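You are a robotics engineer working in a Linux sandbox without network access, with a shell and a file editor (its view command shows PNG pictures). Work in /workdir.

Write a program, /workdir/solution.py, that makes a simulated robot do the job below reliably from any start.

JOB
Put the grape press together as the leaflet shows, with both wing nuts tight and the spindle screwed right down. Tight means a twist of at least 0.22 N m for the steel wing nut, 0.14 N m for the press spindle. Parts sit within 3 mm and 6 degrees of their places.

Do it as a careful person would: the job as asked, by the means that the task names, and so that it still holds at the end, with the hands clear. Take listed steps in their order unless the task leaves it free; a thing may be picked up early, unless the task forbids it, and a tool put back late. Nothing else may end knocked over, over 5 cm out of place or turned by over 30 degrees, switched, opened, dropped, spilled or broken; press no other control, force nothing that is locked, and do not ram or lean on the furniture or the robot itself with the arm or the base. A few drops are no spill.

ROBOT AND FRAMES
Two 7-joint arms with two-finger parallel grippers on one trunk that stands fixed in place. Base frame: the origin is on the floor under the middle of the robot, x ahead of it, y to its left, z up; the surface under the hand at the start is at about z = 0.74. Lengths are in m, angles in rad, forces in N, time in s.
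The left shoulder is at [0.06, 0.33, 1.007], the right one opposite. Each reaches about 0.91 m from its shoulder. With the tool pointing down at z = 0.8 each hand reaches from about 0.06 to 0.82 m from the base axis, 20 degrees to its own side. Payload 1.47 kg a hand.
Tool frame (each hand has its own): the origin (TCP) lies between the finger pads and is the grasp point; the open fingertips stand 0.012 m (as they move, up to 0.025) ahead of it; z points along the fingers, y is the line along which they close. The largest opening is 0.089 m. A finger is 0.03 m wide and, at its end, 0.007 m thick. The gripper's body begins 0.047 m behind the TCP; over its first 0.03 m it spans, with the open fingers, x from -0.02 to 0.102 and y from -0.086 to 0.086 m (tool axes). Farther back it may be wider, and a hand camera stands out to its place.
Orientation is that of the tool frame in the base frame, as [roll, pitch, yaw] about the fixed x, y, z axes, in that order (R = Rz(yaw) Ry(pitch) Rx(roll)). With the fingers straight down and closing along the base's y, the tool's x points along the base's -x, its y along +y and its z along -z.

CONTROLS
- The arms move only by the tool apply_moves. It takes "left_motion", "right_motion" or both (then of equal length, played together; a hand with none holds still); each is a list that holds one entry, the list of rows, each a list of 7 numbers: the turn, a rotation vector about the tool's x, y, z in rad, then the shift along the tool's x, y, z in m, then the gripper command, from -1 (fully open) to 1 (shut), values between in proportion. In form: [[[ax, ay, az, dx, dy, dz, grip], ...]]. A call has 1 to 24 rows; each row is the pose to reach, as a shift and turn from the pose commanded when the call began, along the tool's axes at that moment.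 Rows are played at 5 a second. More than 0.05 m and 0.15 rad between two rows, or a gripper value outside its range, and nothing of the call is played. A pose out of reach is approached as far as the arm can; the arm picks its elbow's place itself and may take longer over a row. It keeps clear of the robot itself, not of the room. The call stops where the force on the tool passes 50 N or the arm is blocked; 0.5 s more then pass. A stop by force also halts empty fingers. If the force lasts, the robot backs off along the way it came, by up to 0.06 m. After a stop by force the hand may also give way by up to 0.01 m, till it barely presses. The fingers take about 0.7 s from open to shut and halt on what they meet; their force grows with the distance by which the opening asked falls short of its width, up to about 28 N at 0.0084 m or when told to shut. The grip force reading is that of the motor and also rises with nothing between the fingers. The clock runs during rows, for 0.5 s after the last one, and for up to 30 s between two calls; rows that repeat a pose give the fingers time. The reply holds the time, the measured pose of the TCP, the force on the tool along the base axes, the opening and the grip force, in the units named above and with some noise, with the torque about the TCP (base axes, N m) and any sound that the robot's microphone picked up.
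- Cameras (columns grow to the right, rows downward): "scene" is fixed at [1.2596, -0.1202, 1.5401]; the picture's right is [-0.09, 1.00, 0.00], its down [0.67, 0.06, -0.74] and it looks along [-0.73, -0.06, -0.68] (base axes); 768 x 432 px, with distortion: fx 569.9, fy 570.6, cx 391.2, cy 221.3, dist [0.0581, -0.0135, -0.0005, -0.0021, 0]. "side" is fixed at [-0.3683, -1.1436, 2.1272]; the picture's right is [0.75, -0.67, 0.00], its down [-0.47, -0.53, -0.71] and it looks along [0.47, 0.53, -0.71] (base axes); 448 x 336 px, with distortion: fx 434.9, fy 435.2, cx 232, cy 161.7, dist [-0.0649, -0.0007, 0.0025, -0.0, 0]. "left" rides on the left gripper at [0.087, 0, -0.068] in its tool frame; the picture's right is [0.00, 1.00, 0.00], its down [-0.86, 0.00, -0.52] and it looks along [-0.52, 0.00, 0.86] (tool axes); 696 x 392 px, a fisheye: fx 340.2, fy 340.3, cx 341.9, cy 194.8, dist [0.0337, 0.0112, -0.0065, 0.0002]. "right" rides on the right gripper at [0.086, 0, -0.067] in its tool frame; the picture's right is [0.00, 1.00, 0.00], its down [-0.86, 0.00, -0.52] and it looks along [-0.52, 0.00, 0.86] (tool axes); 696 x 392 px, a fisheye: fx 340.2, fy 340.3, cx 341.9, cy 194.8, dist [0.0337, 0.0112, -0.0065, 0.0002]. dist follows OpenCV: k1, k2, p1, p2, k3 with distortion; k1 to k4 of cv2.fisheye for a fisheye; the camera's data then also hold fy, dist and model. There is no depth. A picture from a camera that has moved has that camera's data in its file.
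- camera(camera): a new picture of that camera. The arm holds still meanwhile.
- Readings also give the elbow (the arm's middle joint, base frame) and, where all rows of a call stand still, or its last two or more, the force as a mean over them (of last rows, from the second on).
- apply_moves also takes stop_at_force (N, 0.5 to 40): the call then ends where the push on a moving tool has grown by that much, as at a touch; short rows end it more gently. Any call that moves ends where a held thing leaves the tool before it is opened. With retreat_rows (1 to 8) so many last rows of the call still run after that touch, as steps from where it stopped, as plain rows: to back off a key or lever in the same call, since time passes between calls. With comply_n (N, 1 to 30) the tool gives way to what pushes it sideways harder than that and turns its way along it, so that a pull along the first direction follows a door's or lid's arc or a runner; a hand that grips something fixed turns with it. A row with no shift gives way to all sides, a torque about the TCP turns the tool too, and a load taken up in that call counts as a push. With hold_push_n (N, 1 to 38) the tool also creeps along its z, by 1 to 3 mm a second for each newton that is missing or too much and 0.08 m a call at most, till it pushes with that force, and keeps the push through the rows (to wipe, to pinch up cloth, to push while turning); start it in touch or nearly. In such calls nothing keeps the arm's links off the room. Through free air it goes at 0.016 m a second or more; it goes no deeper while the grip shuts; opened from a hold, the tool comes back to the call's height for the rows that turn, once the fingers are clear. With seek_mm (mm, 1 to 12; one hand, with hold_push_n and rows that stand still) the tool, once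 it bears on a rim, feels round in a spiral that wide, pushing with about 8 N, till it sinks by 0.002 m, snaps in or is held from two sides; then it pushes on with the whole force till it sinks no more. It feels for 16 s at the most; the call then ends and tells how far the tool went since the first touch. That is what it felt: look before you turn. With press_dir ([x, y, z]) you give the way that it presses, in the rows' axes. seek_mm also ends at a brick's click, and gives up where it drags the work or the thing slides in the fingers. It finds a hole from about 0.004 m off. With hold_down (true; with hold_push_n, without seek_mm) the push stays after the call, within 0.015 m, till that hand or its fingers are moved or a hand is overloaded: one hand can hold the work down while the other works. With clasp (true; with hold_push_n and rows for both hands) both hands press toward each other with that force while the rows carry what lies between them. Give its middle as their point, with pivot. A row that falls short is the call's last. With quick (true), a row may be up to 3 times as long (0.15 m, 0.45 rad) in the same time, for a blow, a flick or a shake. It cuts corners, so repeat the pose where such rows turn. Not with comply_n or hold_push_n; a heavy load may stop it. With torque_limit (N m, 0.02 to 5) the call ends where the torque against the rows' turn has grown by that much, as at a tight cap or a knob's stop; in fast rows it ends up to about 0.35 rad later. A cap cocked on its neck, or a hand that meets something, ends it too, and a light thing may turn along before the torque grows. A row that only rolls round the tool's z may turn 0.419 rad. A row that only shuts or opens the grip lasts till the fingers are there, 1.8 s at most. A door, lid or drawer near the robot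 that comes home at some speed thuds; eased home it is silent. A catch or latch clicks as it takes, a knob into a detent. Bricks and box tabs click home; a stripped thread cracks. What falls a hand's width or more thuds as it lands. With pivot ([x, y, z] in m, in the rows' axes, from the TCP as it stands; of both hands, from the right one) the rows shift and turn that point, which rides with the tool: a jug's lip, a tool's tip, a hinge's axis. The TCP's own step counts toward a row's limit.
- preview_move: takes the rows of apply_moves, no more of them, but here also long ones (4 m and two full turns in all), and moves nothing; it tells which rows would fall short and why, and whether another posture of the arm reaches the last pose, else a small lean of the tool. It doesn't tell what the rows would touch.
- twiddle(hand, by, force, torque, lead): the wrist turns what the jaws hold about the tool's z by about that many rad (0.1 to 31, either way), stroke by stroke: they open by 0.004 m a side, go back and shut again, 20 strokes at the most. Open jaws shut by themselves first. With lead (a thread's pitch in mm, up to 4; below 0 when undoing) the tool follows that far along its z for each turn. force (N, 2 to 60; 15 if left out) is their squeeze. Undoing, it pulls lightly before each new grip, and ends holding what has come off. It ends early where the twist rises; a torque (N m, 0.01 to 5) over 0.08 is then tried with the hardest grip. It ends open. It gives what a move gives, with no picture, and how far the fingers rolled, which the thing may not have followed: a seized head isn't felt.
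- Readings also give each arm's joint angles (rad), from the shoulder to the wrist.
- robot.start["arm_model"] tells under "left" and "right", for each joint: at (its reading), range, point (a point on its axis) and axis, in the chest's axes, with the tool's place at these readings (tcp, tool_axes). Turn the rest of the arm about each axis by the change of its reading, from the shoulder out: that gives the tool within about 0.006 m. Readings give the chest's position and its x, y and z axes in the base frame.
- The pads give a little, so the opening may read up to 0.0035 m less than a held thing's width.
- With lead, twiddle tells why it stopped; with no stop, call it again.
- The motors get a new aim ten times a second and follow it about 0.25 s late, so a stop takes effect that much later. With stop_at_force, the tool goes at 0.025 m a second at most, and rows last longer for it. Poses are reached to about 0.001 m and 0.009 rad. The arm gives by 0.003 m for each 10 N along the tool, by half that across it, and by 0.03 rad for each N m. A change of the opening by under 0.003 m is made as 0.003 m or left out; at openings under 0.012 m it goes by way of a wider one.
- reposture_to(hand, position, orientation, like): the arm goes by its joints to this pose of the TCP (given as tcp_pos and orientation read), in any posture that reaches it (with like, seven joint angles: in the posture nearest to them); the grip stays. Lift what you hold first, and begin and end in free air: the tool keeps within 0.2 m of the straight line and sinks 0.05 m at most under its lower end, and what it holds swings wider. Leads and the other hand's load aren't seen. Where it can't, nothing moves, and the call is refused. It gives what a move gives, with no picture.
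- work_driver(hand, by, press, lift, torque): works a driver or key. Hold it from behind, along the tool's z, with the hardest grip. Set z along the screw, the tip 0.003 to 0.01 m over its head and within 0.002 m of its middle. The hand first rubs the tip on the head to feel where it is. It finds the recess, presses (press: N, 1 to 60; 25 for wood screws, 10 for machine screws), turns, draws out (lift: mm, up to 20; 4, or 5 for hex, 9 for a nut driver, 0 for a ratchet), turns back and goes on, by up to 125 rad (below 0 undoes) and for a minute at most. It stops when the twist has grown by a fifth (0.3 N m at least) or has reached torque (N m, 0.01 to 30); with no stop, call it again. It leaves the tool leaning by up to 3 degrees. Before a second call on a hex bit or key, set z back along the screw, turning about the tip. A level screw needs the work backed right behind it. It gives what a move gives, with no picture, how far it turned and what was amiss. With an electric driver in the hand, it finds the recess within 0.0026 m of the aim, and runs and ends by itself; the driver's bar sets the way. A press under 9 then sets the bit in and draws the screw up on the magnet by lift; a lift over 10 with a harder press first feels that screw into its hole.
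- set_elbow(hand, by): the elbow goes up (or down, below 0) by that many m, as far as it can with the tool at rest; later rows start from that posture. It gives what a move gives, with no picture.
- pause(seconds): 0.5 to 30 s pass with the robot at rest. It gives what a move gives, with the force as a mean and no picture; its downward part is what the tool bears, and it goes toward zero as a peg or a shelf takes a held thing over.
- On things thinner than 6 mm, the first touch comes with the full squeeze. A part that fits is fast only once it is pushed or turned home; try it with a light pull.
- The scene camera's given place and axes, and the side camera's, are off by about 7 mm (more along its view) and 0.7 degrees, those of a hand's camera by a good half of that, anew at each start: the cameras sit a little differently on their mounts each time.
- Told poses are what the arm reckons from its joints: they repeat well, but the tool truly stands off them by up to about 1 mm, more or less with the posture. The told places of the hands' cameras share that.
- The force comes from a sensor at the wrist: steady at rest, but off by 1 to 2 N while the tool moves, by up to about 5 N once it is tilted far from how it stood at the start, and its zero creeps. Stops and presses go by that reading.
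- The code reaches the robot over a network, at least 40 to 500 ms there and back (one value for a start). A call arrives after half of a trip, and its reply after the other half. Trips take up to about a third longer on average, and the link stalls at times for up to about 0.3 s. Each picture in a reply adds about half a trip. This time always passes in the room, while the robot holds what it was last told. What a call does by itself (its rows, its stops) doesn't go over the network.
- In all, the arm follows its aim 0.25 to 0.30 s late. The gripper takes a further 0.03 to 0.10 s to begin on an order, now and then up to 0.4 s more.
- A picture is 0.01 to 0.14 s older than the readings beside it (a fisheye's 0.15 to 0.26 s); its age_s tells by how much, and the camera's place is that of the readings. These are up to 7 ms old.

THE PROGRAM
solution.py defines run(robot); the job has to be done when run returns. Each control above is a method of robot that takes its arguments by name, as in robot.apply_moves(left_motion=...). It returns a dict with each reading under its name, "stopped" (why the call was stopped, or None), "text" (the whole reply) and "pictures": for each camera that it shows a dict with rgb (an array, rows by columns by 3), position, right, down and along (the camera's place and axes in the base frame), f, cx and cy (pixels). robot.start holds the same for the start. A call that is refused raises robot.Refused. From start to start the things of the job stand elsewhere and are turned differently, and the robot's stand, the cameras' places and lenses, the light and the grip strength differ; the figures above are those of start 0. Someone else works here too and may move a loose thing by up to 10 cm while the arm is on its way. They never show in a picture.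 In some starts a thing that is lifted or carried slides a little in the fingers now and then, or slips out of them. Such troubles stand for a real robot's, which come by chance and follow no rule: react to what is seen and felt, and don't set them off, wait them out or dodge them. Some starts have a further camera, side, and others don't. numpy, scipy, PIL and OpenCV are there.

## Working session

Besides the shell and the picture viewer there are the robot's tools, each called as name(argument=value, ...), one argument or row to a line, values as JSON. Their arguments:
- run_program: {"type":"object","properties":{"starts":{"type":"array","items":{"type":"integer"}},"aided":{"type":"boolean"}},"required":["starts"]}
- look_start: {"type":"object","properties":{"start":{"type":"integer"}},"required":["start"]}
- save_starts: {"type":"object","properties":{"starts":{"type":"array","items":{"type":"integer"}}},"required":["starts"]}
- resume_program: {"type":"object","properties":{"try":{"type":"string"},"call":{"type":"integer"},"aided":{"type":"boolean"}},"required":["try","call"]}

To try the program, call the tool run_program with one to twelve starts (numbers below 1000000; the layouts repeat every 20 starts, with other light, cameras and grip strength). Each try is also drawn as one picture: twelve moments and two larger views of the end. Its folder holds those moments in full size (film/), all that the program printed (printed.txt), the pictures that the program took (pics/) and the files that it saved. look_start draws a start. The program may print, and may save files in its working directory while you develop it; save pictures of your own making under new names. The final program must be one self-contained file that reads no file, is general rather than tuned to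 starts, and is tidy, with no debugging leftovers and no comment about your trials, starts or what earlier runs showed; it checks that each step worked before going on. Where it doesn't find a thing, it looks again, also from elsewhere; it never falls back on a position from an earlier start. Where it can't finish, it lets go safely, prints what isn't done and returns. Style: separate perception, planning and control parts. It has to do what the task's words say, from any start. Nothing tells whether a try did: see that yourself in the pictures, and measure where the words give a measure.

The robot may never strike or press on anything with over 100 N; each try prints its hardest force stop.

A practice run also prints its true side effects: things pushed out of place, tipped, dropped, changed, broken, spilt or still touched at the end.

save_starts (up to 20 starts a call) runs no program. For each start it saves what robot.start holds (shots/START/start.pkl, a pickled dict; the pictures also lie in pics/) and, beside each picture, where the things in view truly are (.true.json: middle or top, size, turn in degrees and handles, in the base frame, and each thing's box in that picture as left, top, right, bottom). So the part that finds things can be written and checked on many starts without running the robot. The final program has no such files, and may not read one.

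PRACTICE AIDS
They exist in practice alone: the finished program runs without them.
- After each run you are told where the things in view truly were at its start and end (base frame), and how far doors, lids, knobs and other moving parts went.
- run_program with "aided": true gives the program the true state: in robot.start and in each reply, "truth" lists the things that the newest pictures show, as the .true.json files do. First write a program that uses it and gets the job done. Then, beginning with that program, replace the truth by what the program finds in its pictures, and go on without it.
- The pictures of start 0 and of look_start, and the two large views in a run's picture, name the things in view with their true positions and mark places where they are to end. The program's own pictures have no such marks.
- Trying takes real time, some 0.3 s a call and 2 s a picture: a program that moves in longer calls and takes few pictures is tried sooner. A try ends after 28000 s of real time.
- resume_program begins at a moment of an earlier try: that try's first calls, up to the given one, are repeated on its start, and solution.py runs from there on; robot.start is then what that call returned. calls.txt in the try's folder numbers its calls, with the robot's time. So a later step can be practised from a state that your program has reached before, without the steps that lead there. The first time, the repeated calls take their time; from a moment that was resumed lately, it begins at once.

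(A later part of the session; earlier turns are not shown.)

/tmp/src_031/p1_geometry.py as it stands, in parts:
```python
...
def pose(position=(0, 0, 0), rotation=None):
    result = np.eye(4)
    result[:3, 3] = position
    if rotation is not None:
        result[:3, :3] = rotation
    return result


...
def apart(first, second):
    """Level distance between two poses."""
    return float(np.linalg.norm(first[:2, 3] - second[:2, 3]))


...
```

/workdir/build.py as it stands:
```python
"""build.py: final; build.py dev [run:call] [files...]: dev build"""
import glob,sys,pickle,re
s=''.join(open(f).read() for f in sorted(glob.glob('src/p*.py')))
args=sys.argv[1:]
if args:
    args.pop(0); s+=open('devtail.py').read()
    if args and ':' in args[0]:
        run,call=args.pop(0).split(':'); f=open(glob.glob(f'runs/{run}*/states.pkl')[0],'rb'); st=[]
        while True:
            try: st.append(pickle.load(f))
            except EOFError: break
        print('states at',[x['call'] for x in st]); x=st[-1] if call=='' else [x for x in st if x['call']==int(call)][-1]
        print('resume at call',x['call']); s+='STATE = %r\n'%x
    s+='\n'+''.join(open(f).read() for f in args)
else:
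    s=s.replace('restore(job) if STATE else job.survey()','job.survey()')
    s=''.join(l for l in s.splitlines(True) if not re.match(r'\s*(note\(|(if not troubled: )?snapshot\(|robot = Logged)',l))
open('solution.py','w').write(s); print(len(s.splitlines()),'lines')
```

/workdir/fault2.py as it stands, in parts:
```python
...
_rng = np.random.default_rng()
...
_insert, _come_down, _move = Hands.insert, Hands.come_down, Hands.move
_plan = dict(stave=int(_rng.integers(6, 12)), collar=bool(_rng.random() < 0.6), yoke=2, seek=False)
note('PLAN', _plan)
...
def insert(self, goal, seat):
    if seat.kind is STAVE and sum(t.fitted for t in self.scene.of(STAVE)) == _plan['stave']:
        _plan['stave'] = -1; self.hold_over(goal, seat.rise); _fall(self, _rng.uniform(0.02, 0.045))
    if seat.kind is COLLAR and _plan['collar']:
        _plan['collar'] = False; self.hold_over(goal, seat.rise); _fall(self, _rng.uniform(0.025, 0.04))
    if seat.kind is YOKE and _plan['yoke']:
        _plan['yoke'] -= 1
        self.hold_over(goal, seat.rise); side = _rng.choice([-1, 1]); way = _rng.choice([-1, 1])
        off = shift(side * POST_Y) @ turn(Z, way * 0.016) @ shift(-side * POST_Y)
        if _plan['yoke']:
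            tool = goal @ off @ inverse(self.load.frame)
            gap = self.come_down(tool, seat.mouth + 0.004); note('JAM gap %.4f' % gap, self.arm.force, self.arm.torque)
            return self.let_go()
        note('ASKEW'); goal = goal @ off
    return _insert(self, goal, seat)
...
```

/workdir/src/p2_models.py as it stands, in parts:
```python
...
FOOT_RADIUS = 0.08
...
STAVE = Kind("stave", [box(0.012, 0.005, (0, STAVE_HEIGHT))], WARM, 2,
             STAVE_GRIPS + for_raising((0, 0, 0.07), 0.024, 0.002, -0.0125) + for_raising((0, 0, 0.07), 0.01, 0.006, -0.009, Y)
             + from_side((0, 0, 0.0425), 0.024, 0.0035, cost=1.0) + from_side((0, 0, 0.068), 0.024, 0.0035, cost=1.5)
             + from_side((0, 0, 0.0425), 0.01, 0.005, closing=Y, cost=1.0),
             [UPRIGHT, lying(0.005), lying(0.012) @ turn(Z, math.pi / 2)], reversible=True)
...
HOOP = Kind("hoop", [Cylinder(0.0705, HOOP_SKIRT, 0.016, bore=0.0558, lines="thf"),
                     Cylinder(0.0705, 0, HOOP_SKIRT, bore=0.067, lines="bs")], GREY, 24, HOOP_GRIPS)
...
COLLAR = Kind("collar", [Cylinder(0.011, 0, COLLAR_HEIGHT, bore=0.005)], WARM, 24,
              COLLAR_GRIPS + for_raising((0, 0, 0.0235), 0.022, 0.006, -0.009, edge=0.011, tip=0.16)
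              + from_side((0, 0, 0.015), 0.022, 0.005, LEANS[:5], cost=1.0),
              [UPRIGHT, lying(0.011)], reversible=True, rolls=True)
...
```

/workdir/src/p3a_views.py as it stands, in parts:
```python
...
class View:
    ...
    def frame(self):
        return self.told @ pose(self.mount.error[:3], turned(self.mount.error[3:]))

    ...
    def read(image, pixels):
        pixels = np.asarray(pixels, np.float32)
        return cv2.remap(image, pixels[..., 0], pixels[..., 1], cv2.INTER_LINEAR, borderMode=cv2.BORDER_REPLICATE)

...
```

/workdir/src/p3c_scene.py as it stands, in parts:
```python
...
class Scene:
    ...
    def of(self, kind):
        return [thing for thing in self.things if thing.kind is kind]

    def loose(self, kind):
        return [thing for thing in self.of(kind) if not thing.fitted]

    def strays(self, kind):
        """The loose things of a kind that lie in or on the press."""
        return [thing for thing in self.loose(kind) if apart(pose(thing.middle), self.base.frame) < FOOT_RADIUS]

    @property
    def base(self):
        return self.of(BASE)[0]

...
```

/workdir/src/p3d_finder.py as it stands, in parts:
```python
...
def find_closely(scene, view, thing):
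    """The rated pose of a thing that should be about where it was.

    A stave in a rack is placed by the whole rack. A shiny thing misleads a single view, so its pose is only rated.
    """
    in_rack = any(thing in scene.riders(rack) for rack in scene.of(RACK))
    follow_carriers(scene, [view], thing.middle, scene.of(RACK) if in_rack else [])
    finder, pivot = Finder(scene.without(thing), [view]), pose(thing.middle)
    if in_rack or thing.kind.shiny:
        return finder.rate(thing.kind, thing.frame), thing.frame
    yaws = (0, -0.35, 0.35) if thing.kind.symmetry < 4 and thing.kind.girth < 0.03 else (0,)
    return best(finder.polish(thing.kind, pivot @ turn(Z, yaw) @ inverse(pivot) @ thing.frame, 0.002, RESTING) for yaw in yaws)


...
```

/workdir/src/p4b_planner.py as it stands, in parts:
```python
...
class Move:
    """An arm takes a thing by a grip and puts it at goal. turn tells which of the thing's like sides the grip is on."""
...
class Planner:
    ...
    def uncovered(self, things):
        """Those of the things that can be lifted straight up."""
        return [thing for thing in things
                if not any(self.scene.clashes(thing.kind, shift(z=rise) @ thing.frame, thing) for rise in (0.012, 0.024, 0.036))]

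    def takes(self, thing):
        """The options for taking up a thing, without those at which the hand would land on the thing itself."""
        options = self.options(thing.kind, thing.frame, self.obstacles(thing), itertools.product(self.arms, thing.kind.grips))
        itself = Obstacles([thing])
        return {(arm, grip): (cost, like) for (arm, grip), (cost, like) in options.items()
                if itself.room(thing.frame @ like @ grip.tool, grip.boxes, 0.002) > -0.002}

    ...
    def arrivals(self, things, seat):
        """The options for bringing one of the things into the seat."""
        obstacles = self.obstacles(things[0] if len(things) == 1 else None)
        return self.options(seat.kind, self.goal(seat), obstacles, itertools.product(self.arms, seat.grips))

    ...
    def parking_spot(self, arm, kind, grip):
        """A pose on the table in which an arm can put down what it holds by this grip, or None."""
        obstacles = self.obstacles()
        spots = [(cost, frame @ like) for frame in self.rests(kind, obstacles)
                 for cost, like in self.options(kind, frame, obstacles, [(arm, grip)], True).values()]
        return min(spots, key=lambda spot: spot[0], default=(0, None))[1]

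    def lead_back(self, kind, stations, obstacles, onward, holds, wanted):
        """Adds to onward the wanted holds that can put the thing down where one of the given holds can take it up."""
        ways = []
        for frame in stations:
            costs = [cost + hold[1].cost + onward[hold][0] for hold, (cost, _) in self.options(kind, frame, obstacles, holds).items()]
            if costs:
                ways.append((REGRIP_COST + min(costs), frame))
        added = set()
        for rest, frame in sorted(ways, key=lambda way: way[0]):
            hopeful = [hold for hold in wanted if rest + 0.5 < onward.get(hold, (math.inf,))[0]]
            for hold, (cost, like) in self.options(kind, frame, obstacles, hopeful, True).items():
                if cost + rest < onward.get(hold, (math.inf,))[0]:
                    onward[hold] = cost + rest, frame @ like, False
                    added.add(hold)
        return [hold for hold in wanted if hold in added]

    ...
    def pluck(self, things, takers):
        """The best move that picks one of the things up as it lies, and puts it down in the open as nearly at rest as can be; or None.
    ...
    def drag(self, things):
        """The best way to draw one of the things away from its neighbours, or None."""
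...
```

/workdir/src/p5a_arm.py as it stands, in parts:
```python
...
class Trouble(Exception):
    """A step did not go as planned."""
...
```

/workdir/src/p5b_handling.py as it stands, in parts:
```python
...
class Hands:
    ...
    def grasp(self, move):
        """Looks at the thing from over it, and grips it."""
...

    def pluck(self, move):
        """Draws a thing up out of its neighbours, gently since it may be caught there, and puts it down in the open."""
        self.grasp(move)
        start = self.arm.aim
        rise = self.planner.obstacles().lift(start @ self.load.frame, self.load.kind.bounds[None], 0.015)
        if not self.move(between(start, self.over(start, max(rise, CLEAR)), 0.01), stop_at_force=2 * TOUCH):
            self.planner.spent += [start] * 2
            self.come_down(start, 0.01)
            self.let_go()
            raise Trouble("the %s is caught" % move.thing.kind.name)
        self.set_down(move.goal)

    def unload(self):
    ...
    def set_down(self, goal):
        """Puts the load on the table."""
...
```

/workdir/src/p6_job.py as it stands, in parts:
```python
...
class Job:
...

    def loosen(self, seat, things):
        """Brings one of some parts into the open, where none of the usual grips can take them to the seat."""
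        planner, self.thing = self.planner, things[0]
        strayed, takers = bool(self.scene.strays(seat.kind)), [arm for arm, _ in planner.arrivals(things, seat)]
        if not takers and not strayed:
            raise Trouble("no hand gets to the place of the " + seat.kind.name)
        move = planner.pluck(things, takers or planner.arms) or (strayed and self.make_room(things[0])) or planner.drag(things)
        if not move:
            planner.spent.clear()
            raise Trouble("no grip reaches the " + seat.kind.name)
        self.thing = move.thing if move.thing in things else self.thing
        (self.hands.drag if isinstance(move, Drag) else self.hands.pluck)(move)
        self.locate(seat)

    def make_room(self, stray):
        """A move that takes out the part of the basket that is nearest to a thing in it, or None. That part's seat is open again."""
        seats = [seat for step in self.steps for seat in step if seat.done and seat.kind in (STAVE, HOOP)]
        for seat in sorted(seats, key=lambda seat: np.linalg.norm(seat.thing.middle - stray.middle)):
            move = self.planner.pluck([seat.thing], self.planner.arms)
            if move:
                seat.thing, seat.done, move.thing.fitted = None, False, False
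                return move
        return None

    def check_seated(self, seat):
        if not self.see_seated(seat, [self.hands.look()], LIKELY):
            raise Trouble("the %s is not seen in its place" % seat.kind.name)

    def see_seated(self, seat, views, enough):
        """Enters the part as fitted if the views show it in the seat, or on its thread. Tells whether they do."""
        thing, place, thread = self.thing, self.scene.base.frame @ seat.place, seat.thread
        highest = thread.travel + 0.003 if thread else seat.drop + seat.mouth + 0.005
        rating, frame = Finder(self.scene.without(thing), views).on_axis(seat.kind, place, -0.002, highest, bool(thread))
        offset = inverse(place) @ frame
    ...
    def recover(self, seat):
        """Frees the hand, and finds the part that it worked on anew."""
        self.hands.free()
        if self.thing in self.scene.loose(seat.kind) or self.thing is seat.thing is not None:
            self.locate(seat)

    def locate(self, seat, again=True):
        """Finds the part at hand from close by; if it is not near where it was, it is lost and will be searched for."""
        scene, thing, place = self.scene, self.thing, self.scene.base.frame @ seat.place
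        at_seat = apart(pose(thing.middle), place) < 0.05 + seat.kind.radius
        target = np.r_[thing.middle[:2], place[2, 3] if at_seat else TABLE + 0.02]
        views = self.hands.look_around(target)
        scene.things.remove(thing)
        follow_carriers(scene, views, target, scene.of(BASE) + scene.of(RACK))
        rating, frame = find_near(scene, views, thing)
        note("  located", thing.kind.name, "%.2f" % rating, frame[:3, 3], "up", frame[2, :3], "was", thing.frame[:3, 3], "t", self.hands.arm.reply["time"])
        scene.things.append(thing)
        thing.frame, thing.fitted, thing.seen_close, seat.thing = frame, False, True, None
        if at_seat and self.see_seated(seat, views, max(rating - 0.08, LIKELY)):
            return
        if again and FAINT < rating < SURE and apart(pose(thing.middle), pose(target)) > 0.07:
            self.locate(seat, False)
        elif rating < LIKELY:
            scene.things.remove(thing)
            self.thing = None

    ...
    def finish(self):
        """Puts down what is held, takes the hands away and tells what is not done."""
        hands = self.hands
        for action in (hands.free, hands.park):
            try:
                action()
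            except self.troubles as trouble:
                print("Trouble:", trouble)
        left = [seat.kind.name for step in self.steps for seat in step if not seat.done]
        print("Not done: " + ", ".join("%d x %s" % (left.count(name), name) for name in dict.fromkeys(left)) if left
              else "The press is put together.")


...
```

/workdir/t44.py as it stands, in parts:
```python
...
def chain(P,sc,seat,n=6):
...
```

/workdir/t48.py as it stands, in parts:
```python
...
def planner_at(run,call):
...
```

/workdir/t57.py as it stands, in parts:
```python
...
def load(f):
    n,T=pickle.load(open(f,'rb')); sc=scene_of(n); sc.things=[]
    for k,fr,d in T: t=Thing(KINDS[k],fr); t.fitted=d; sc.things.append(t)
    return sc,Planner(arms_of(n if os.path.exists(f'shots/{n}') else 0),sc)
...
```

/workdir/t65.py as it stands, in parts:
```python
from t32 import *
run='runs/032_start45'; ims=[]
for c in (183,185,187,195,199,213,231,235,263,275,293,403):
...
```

View /workdir/v/a.png

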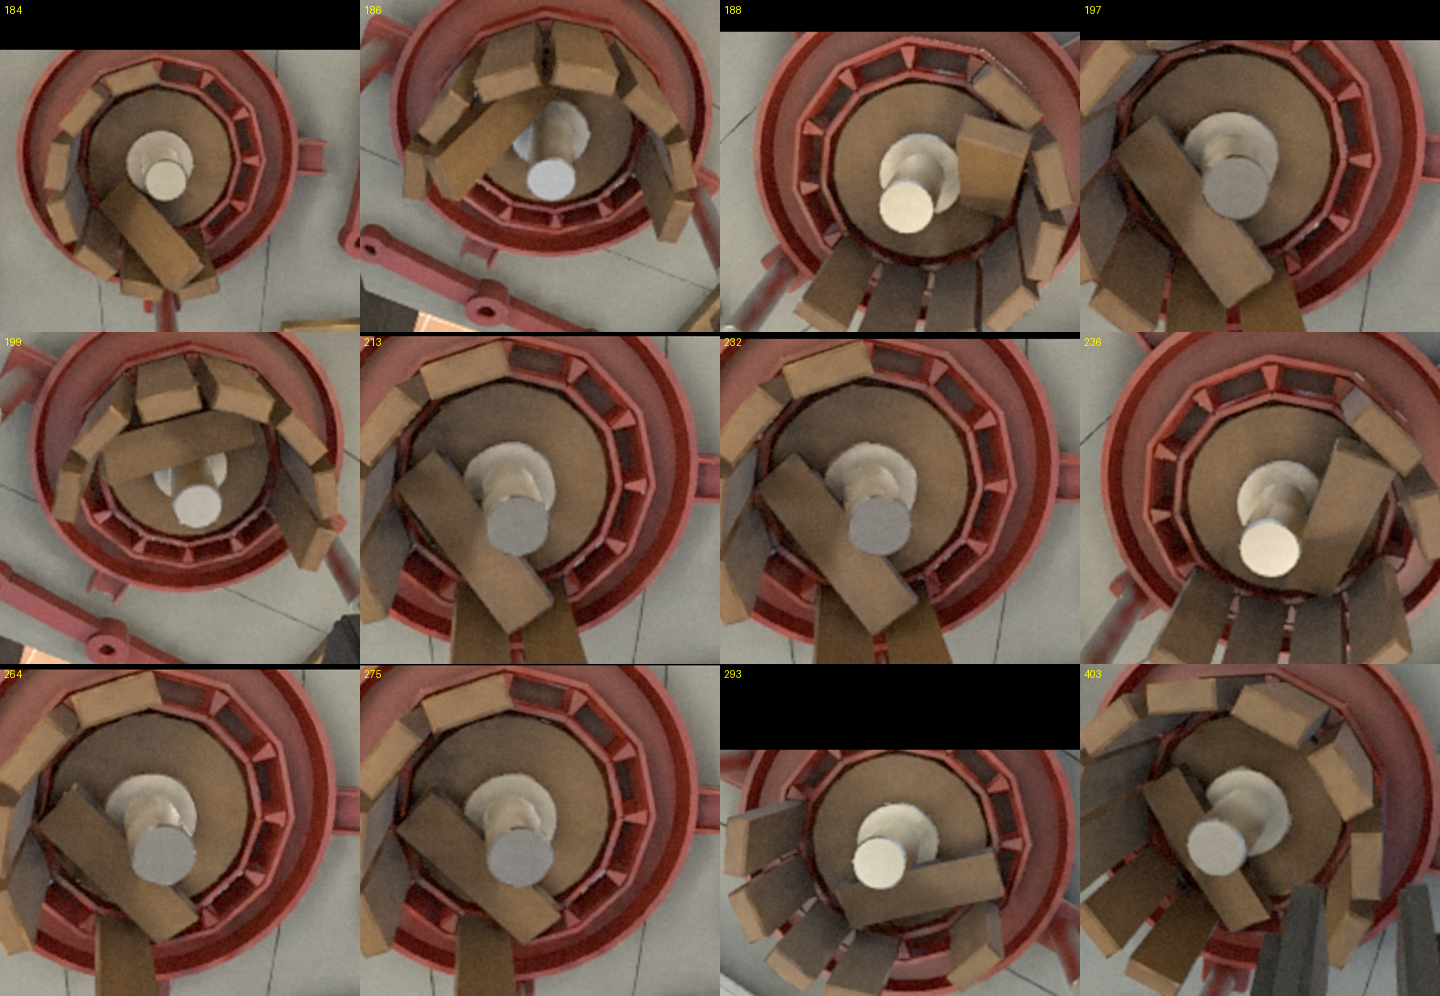

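```bash
cd /workdir; sed -n '/DROP stave/,$p' runs/032_start48/notes.txt | grep -v "in hand\|  base \|carrier\|seated?\|apply_moves stopped in row.*force on the tool changed" | cut -c1-150 | head -70; echo; sed -n '/DROP collar/,$p' runs/032_start58/notes.txt | grep -v "in hand\|  base \|carrier\|seated?\|apply_moves" | cut -c1-150 | head -90
```

```text
DROP stave at [ 0.482 -0.119  0.882] call 212
TROUBLE the stave slipped out of the fingers call 213 
  located stave 0.61 [ 0.491 -0.104  0.801] up [0.995 0.103 0.003] was [ 0.482 -0.119  0.882] t 632.8
  take stave left grip False cost 2.3 rating 0.65 moved [0.127 0.877 0.   ] t 664.3 j3 0.6 call 226
    pinch gap 0.0002 width 0.0121 [-0.76 -1.16  0.14]
TROUBLE the stave is caught call 232 
  located stave 0.45 [ 0.491 -0.104  0.8  ] up [0.995 0.104 0.003] was [ 0.491 -0.104  0.801] t 702.4
  located stave 0.65 [ 0.532 -0.137  0.769] up [-0.004  0.003  1.   ] was [ 0.532 -0.136  0.777] t 733.7
  take stave right grip False cost 2.9 rating 0.66 moved [0.09  0.016 0.   ] t 749.5 j3 0.9 call 250
    pinch gap -0.0005 width 0.0129 [-1.03 -0.99  1.14]
  located stave 0.60 [ 0.55  -0.351  0.74 ] up [-0.  0.  1.] was [ 0.55 -0.35  0.74] t 791.6
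  take stave right grip False cost 1.3 rating 0.54 moved [0.173 0.683 0.   ] t 800.6 j3 0.7 call 266
    pinch gap 0.0003 width 0.0109 [-0.25 -0.47  0.6 ]
TROUBLE the stave is caught call 272 
  located stave 0.57 [ 0.491 -0.104  0.801] up [0.995 0.1   0.002] was [ 0.491 -0.104  0.8  ] t 835.9
  located stave 0.64 [ 0.532 -0.166  0.769] up [ 0.003 -0.002  1.   ] was [ 0.533 -0.166  0.772] t 866.9
  take stave left grip False cost 2.0 rating 0.73 moved [-0.705  0.873  0.   ] t 890.6 j3 0.6 call 292
    pinch gap -0.0000 width 0.0109 [ 0.19 -0.48  0.26]
TROUBLE the stave is caught call 298 
  located stave 0.65 [ 0.532 -0.167  0.769] up [ 0.002 -0.006  1.   ] was [ 0.532 -0.164  0.77 ] t 928.5
    re-park right [-0.822  0.452  1.288  1.979 -0.492  1.077 -1.754]
  take stave right grip False cost 1.7 rating 0.47 moved [-0.16  -0.096  0.   ] t 951.3 j3 0.5 call 311
    pinch gap -0.0003 width 0.0109 [-0.32 -0.8   0.6 ]
TROUBLE the stave is caught call 317 
  located stave 0.64 [ 0.532 -0.167  0.769] up [-0.002 -0.004  1.   ] was [ 0.532 -0.167  0.772] t 986.6
  take stave left grip False cost 2.1 rating 0.47 moved [-0.678  1.184  0.   ] t 1012.1 j3 0.6 call 330
    pinch gap -0.0006 width 0.0109 [ 0.63 -0.78 -0.16]
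TROUBLE the stave is caught call 336 
  located stave 0.64 [ 0.532 -0.167  0.769] up [-0. -0.  1.] was [ 0.53  -0.167  0.775] t 1050.7
    re-park right [-0.831  0.44   1.288  1.986 -0.48   1.075 -1.763]
  take stave right grip False cost 2.9 rating 0.49 moved [-1.436 -0.657 -0.   ] t 1073.6 j3 0.4 call 349
    pinch gap -0.0003 width 0.0261 [-0.04 -0.2   0.64]
  located stave 0.70 [0.531 0.267 0.74 ] up [-0.  0.  1.] was [0.53 0.27 0.74] t 1122.4
  take stave right grip False cost 6.1 rating 0.37 moved [-7.039 -1.789 -0.   ] t 1138.2 j3 0.3 call 369
    pinch gap -0.0007 width 0.0000 [ 0.06 -0.07  0.54]
TROUBLE the fingers did not get hold of the stave call 371 
  located stave 0.40 [ 0.483 -0.1    0.794] up [ 0.562 -0.827  0.021] was [ 0.484 -0.106  0.801] t 1164.5
  take stave right grip False cost 2.1 rating 0.21 moved [-8.416  0.509 -0.   ] t 1181.1 j3 0.5 call 381
TROUBLE the stave is not where it was call 381 
  located stave 0.36 [ 0.483 -0.102  0.793] up [ 0.568 -0.823  0.015] was [ 0.483 -0.1    0.794] t 1206.3
  located stave 0.26 [ 0.503 -0.21   0.778] up [ 0.747 -0.139  0.65 ] was [ 0.517 -0.11   0.77 ] t 1239.1
  located stave 0.20 [ 0.463 -0.075  0.775] up [0.382 0.267 0.885] was [ 0.503 -0.21   0.778] t 1270.2
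  take stave left grip False cost 1.2 rating 0.51 moved [0.119 0.065 0.   ] t 1294.2 j3 0.7 call 407
    pinch gap 0.0003 width 0.0109 [-0.21 -0.49  0.34]
TROUBLE the stave is caught call 413 
  located stave 0.36 [ 0.492 -0.095  0.769] up [-0.012 -0.007  1.   ] was [ 0.483 -0.102  0.793] t 1331.6
  located stave 0.36 [ 0.48  -0.096  0.791] up [ 0.996 -0.04   0.078] was [ 0.492 -0.095  0.772] t 1362.8
  take stave right grip False cost 1.3 rating 0.55 moved [ 0.24  -0.277  0.   ] t 1382.2 j3 0.5 call 432
    pinch gap -0.0002 width 0.0109 [0.27 1.17 0.18]
TROUBLE the stave is caught call 438 
  located stave 0.53 [ 0.492 -0.095  0.769] up [-0.007 -0.007  1.   ] was [ 0.492 -0.095  0.772] t 1413.4
  take stave right grip False cost 2.4 rating 0.54 moved [-0.234  0.048  0.   ] t 1425.2 j3 0.5 call 447
    pinch gap 0.0001 width 0.0113 [ 0.32 -0.63  0.59]
TROUBLE the stave is caught call 453 
  located stave 0.52 [ 0.492 -0.095  0.769] up [-0.012 -0.01   1.   ] was [ 0.492 -0.095  0.771] t 1462.2
  take stave right grip False cost 3.0 rating 0.36 moved [-0.732 -2.663  0.   ] t 1477.4 j3 0.5 call 463
    pinch gap -0.0001 width 0.0140 [ 1.85  2.17 -0.04]
TROUBLE the stave is caught call 469 
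  located stave 0.50 [ 0.491 -0.095  0.769] up [-0.002 -0.008  1.   ] was [ 0.491 -0.094  0.772] t 1514.2
END cpu 367 s, rss 550 MB

DROP collar at [0.599 0.015 0.877] call 267
TROUBLE the collar slipped out of the fingers call 268 
  located collar 0.65 [0.601 0.013 0.789] up [-0.042  0.235  0.971] was [0.599 0.015 0.877] t 714.1
  take hoop left grip False cost 1.4 rating 0.64 moved [ 0.03  -0.284  0.   ] t 750.1 j3 0.2 call 281
    pinch gap -0.0005 width 0.0160 [ 0.03 -0.32  0.17]
TROUBLE the hoop slipped out of the fingers call 285 
  located collar 0.65 [0.602 0.013 0.789] up [-0.047  0.24   0.97 ] was [0.601 0.013 0.789] t 781.4
  take stave left grip False cost 2.0 rating 0.55 moved [0.106 0.004 0.   ] t 802.6 j3 0.4 call 297
    pinch gap 0.0001 width 0.0100 [-0.02 -0.31  0.32]
  located collar 0.65 [0.601 0.013 0.789] up [-0.032  0.24   0.97 ] was [0.602 0.013 0.789] t 841.0
  take stave right grip False cost 2.5 rating 0.53 moved [-0.913  1.292  0.   ] t 865.7 j3 0.5 call 316
    pinch gap 0.0003 width 0.0112 [ 0.8   0.2  -0.11]
TROUBLE the stave is caught call 322 
  located collar 0.69 [0.602 0.013 0.789] up [-0.073  0.228  0.971] was [0.601 0.013 0.789] t 898.9
  take collar right grip False cost 5.7 rating 0.82 moved [-0.672  0.772  0.   ] t 925.1 j3 0.4 call 336
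    pinch gap -0.0007 width 0.0000 [-1.85  2.2   1.42]
TROUBLE the fingers did not get hold of the collar call 338 
  located collar 0.67 [0.598 0.018 0.786] up [-0.001  0.032  1.   ] was [0.601 0.014 0.789] t 956.2
  take stave right grip False cost 2.4 rating 0.48 moved [-0.172 -1.394  0.   ] t 984.4 j3 0.5 call 353
    pinch gap 0.0006 width 0.0104 [-0.93  1.49 -0.3 ]
TROUBLE the stave is caught call 359 
  located collar 0.66 [0.597 0.018 0.786] up [-0.    -0.002  1.   ] was [0.598 0.018 0.786] t 1018.7
  take stave left grip False cost 2.7 rating 0.51 moved [0.346 0.191 0.   ] t 1042.5 j3 0.3 call 372
    pinch gap 0.0000 width 0.0124 [0.57 0.94 0.87]
  located collar 0.59 [ 0.511 -0.002  0.751] up [-0.  1. -0.] was [0.597 0.018 0.786] t 1080.1
  take stave right grip 3 cost 2.0 rating 0.62 moved [ 0.007  1.368 -0.   ] t 1095.8 j3 0.5 call 391
    pinch gap -0.0008 width 0.0100 [-0.59  1.29 -0.37]
    lowered gap 0.0866 [-0.5  1.3  0.4]
    lowered gap 0.0865 [-0.7  0.7  0.2]
    lowered gap 0.0867 [-0.5  0.9  0.5]
TROUBLE the stave does not go into its place call 406 
  located stave 0.68 [ 0.79 -0.27  0.74] up [-0. -0.  1.] was [ 0.79 -0.27  0.74] t 1144.6
  take stave right grip 3 cost 1.9 rating 0.57 moved [ 0.902  1.896 -0.   ] t 1151.3 j3 0.1 call 419
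    pinch gap -0.0002 width 0.0100 [-0.22  0.84 -0.21]
    lowered gap 0.0070 [-0.1  1.  -0.3]
  take stave left grip 0 cost 0.6 rating 0.32 moved [ 7.039  2.934 -0.   ] t 1179.1 j3 0.3 call 432
    pinch gap -0.0001 width 0.0104 [0.44 0.57 0.36]
    lowered gap 0.0191 [0.6 0.5 0.7]
    sought gap 0.0179 [0.6 0.5 0.6]
    lowered gap 0.0177 [ 0.7 -0.2  0.8]
    sought gap 0.0167 [0.3 0.1 0.7]
    lowered gap 0.0166 [0.8 0.3 0.9]
    sought gap 0.0158 [0.7 0.4 0.7]
TROUBLE the stave does not go into its place call 453 
  located stave 0.35 [0.537 0.25  0.765] up [0.789 0.219 0.574] was [0.61 0.21 0.74] t 1296.7
  located stave 0.37 [0.51  0.278 0.778] up [ 0.207  0.978 -0.006] was [0.537 0.25  0.765] t 1320.5
  take stave left grip 3 cost 2.2 rating 0.71 moved [ 1.308  0.904 -0.   ] t 1331.6 j3 0.3 call 473
    pinch gap -0.0009 width 0.0100 [0.32 0.39 0.64]
    lowered gap 0.0848 [0.6 0.1 1.5]
    lowered gap 0.0854 [0.5 0.1 1.1]
    lowered gap 0.0858 [0.3 0.3 1.2]
TROUBLE the stave does not go into its place call 488 
  located stave 0.60 [0.831 0.269 0.74 ] up [0. 0. 1.] was [0.83 0.27 0.74] t 1382.0
  take stave right grip 1 cost 3.5 rating 0.79 moved [ 0.707  0.142 -0.   ] t 1393.9 j3 0.2 call 503
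    pinch gap -0.0003 width 0.0100 [-0.58  0.66  0.  ]
    lowered gap 0.0857 [-1.   0.6  0.8]
    lowered gap 0.0859 [-0.6  0.9  0.4]
    lowered gap 0.0857 [-0.8  0.7  0.8]
TROUBLE the stave does not go into its place call 518 
  located stave 0.63 [ 0.77 -0.11  0.74] up [-0. -0.  1.] was [ 0.77 -0.11  0.74] t 1445.2
  take stave right grip 5 cost 3.5 rating 0.72 moved [-0.429  0.217 -0.   ] t 1454.1 j3 -0.1 call 532
    pinch gap -0.0004 width 0.0100 [-0.11  0.78  0.1 ]
    lowered gap 0.0816 [ 0.3 -0.3  0.5]
    lowered gap 0.0813 [0.  0.  0.4]
    lowered gap 0.0816 [ 0.1 -0.4  0.6]
TROUBLE the stave does not go into its place call 547 
  located stave 0.49 [0.621 0.19  0.739] up [-0.004 -0.004  1.   ] was [0.61 0.19 0.74] t 1509.5
  take stave left grip 0 cost 0.6 rating 0.74 moved [ 0.095  0.142 -0.   ] t 1518.2 j3 0.0 call 562
    pinch gap 0.0058 width 0.0184 [0.3 0.4 0.7]
TROUBLE the fingers did not get hold of the stave call 563 
  located stave 0.47 [0.62 0.19 0.74] up [-0.001 -0.005  1.   ] was [0.621 0.19  0.739] t 1540.6
  take stave left grip 2 cost 1.7 rating 0.73 moved [ 0.304  0.265 -0.   ] t 1549.3 j3 0.1 call 573
    pinch gap 0.0061 width 0.0192 [0.3 0.2 0.8]
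TROUBLE the fingers did not get hold of the stave call 574 
  located stave 0.47 [0.621 0.19  0.74 ] up [-0.002 -0.006  1.   ] was [0.621 0.19  0.74 ] t 1571.6
  take stave left grip 3 cost 2.3 rating 0.72 moved [-0.715  0.047 -0.   ] t 1581.2 j3 0.0 call 584
    pinch gap 0.0045 width 0.0188 [-0.2  0.4  0.9]
TROUBLE the fingers did not get hold of the stave call 585 
  located stave 0.47 [0.62 0.19 0.74] up [ 0.001 -0.005  1.   ] was [0.62 0.19 0.74] t 1603.7
  take stave right grip 4 cost 2.4 rating 0.61 moved [0.679 0.752 0.   ] t 1623.0 j3 0.5 call 598
    pinch gap 0.0060 width 0.0188 [-0.5  0.6  0.7]
TROUBLE the fingers did not get hold of the stave call 599 
  located stave 0.46 [0.621 0.19  0.739] up [-0.002 -0.007  1.   ] was [0.621 0.191 0.74 ] t 1650.2
  take stave left grip 0 cost 2.6 rating 0.76 moved [-0.281  0.093 -0.   ] t 1659.1 j3 0.0 call 610
    pinch gap 0.0056 width 0.0192 [0.1 0.5 0.9]
TROUBLE the fingers did not get hold of the stave call 611 
  located stave 0.47 [0.62  0.19  0.739] up [-0.002 -0.004  1.   ] was [0.62  0.19  0.739] t 1681.5
  take stave left grip 3 cost 3.8 rating 0.72 moved [-0.766  0.314 -0.   ] t 1690.5 j3 0.1 call 621
    pinch gap -0.0001 width 0.0100 [-0.19  0.54  0.24]
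    lowered gap 0.0858 [0.1 0.2 0.9]
```

```bash
cd /workdir; python3 - <<'EOF'
def sub(path, old, new):
    s=open(path).read(); assert s.count(old)==1,(path,old,s.count(old)); open(path,'w').write(s.replace(old,new))
J='src/p6_job.py'
s=open(J).read(); a=s.index('    def loosen(self'); b=s.index('    def check_seated')
s=s[:a]+'''    def loosen(self, seat, things):
        """Brings one of some parts into the open, where none of the usual grips can take them to the seat.

        For one that has fallen into the basket, the nearest part of the basket may have to come out first.
        """
        planner, hands, self.thing = self.planner, self.hands, things[0]
        takers = [arm for arm, _ in planner.arrivals(things, seat)]
        if self.scene.strays(seat.kind):
            basket = [thing for thing in self.scene.things if thing.fitted and thing.kind in (STAVE, HOOP)]
            basket.sort(key=lambda thing: np.linalg.norm(thing.middle - self.thing.middle))
            move = planner.removal(things) or planner.pluck(things, takers or hands.arms) or planner.removal(basket)
        elif takers:
            move = planner.pluck(things, takers)
        else:
            raise Trouble("no hand gets to the place of the " + seat.kind.name)
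        move = move or planner.drag(things)
        if not move:
            planner.spent.clear()
            raise Trouble("no grip reaches the " + seat.kind.name)
        self.thing = move.thing
        hands.drag(move) if isinstance(move, Drag) else self.take_out(move)
        self.thing = move.thing if move.thing in things else things[0]
        self.locate(seat)

    def take_out(self, move):
        """Draws a thing out from among others. If it was fitted, its seat is open again."""
        self.hands.grasp(move)
        for seat in itertools.chain(*self.steps):
            if seat.thing is move.thing:
                seat.thing, seat.done, move.thing.fitted = None, False, False
        self.hands.draw_out(move.goal)

'''+s[b:]
open(J,'w').write(s)
sub(J,'''        hands.drag(move) if isinstance(move, Drag) else self.take_out(move)
''','''        (hands.drag if isinstance(move, Drag) else self.take_out)(move)
''')
sub(J,'''        if self.thing in self.scene.loose(seat.kind) or self.thing is seat.thing is not None:
''','''        if self.thing in self.scene.things and (self.thing is seat.thing or not self.thing.fitted):
''')
sub(J,'''        at_seat = apart(pose(thing.middle), place) < 0.05 + seat.kind.radius
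''','''        at_seat = thing.kind is seat.kind and apart(pose(thing.middle), place) < 0.05 + seat.kind.radius
''')
sub(J,'''        left = [seat.kind.name for step in self.steps for seat in step if not seat.done]
''','''        left = [seat.kind.name for seat in itertools.chain(*self.steps) if not seat.done]
''')
H='src/p5b_handling.py'
sub(H,'''    def pluck(self, move):
        """Draws a thing up out of its neighbours, gently since it may be caught there, and puts it down in the open."""
        self.grasp(move)
        start = self.arm.aim
''','''    def draw_out(self, goal):
        """Draws the load up out of its neighbours, gently since it may be caught there, and puts it down in the open."""
        start, name = self.arm.aim, self.load.kind.name
''')
sub(H,'''            raise Trouble("the %s is caught" % move.thing.kind.name)
        self.set_down(move.goal)
''','''            raise Trouble("the %s is caught" % name)
        self.set_down(goal)
''')
P='src/p4b_planner.py'
sub(P,'''    def lead_back(self''','''    def removal(self, things):
        """A move that takes the first of the things that has a usual grip free, and puts it on the table; or None."""
        for thing in self.uncovered(things):
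            for (arm, grip), (cost, like) in sorted(self.takes(thing).items(), key=lambda entry: entry[0][1].cost + entry[1][0]):
                goal = self.parking_spot(arm, thing.kind, grip)
                if goal is not None:
                    return Move(thing, arm, grip, like, goal, False, cost)
        return None

    def lead_back(self''')
S='src/p3c_scene.py'
sub(S,'''    def strays(self, kind):
        """The loose things of a kind that lie in or on the press."""
        return [thing for thing in self.loose(kind) if apart(pose(thing.middle), self.base.frame) < FOOT_RADIUS]
''','''    def in_press(self, thing):
        return apart(pose(thing.middle), self.base.frame) < FOOT_RADIUS

    def strays(self, kind):
        return [thing for thing in self.loose(kind) if self.in_press(thing)]
''')
D='src/p3d_finder.py'
sub(D,'''    A stave in a rack is placed by the whole rack. A shiny thing misleads a single view, so its pose is only rated.
''','''    A stave in a rack is placed by the whole rack. A single view is misled by a shiny thing, and by the press around one
    that is in it: the pose of these is only rated.
''')
sub(D,'''    if in_rack or thing.kind.shiny:
''','''    if in_rack or thing.kind.shiny or scene.in_press(thing):
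''')
s=open('fault2.py').read()
s=s.replace("stave=int(_rng.integers(6, 12)), collar=bool(_rng.random() < 0.6)","stave=int(_rng.integers(7, 12)), collar=bool(_rng.random() < 0.5)").replace("way * 0.016","way * 0.035")
open('fault2.py','w').write(s)
EOF
grep -n "pluck" src/* *.py | grep -v "^t[0-9]\|^solution" | cut -c1-140; cat t48.py | head -20
cat > t66.py <<'EOF'
from t48 import *
for run,call in (('032_start48',222),('032_start45',188),('032_start58',276),('032_start43',300)):
    sc,P,seat=planner_at('runs/'+run,call); T=sc.strays(STAVE) or sc.strays(COLLAR); 
    if not T: print(run,'none'); continue
    t=T[0]; print(run,t.kind.name,t.middle,t.frame[2,:3],len([x for x in sc.of(STAVE) if x.fitted]))
    for k in range(9):
        t0=time.time(); m=P.removal([t]) or P.pluck([t],P.arms)
        if m: print('  got it',round(m.cost,1),round(m.grip.width,3),'%.0fs'%(time.time()-t0)); break
        B=sorted([x for x in sc.things if x.fitted and x.kind in (STAVE,HOOP)],key=lambda x:np.linalg.norm(x.middle-t.middle))
        m=P.removal(B); print('  remove',m and (m.thing.kind.name,B.index(m.thing),m.arm.side,m.thing.kind.grips.index(m.grip),round(m.cost,1),m.goal[:3,3],m.goal[2,2]),'%.0fs'%(time.time()-t0))
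        if not m: break
        m.thing.fitted=False; m.thing.frame=m.goal
EOF
python3 t66.py
```

```text
src/p4b_planner.py:287:    def pluck(self, things, takers):
src/p6_job.py:97:            move = planner.removal(things) or planner.pluck(things, takers or hands.arms) or planner.removal(basket)
src/p6_job.py:99:            move = planner.pluck(things, takers)
"planner at a state of a run"
from t44 import *
def planner_at(run,call):
    st=[s for s in states(run) if s['call']<=call][-1]; print('state at',st['call'])
    sc=Scene(); sc.ground=st['ground'].astype(np.float32)
    for n,f,d in st['things']: t=Thing(KINDS[n],f); t.fitted=d; sc.things.append(t)
    start=readlog(run)[0][2]; arms=[]
    for side in ('left','right'):
        a=A(); a.side=side; a.kinematics=Kinematics(start['arm_model'][side],pose(start['chest position'],np.array(start['chest axes']).T)); arms.append(a)
    P=Planner(arms,sc); P.spent=list(st['failures'])
    seats=[s for step in leaflet_steps() for s in step]
    todo=[s for s,x in zip(seats,st['seats']) if not x[2]]
    return sc,P,P.hardest([s for s in todo if s.kind is todo[0].kind])
def why(P,arm,tool,grip,ob):
    b=grip.boxes; j=arm.kinematics.solve(tool)
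    return 'tz %.2f low %.4f body %.3f slack %.3f fingers %.4f hand %.4f j %s fore %s'%(tool[2,2],lowest(tool,b),lowest(tool,b[8:]),min(arm.kinematics.slack(shift(z=r)@tool) for r in (0,.03)),ob.room(tool,b[[0,1,4,5]],.008),ob.room(tool,b[[2,3,6,7,*range(8,len(b))]],.02),None if j is None else j.round(2),None if j is None else round(ob.forearm_room(arm.kinematics.forward(j)[1]),3))
if __name__=='__main__':
    run,call=sys.argv[1].split(':'); sc,P,seat=planner_at('runs/'+run,int(call)); t=sc.loose(seat.kind)[0]; ob=P.obstacles(t)
    print(seat.kind.name,t.frame.round(3))
    print({(a.side[0],t.kind.grips.index(g)):round(float(c),1) for (a,g),(c,l) in P.takes(t.kind,t.frame,ob).items()})
state at 222
032_start48 stave [ 0.5015 -0.1454  0.8011] [0.9947 0.1027 0.0029] 11
  remove ('stave', 0, 'left', 0, np.float64(0.6), array([0.45, 0.33, 0.74]), np.float64(1.0)) 2s
  remove ('stave', 0, 'right', 0, np.float64(0.6), array([ 0.55, -0.35,  0.74]), np.float64(1.0)) 2s
  got it 6.0 0.012 2s
state at 188
032_start45 stave [ 0.6368 -0.0158  0.8242] [-0.1326  0.5436  0.8288] 7
  got it 2.8 0.013 1s
state at 256
032_start58 none
state at 295
032_start43 collar [ 0.5442 -0.1641  0.7977] [-0.0045  0.4583  0.8888] 12
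  remove ('stave', 0, 'right', 2, np.float64(0.9), array([ 0.61, -0.37,  0.74]), np.float64(1.0)) 7s
  remove ('stave', 0, 'right', 0, np.float64(0.7), array([ 0.45, -0.35,  0.74]), np.float64(1.0)) 7s
  got it 2.6 0.023 3s
```

```bash
cd /workdir; python3 build.py dev; timeout 500 python3 dry.py 5 | tail -3; python3 build.py dev fault2.py
```

```text
2411 lines
The spindle is tightened to 0.22 N m.
The press is put together.
sim 769.699999999999 cpu 51.94208860397339
2447 lines
```

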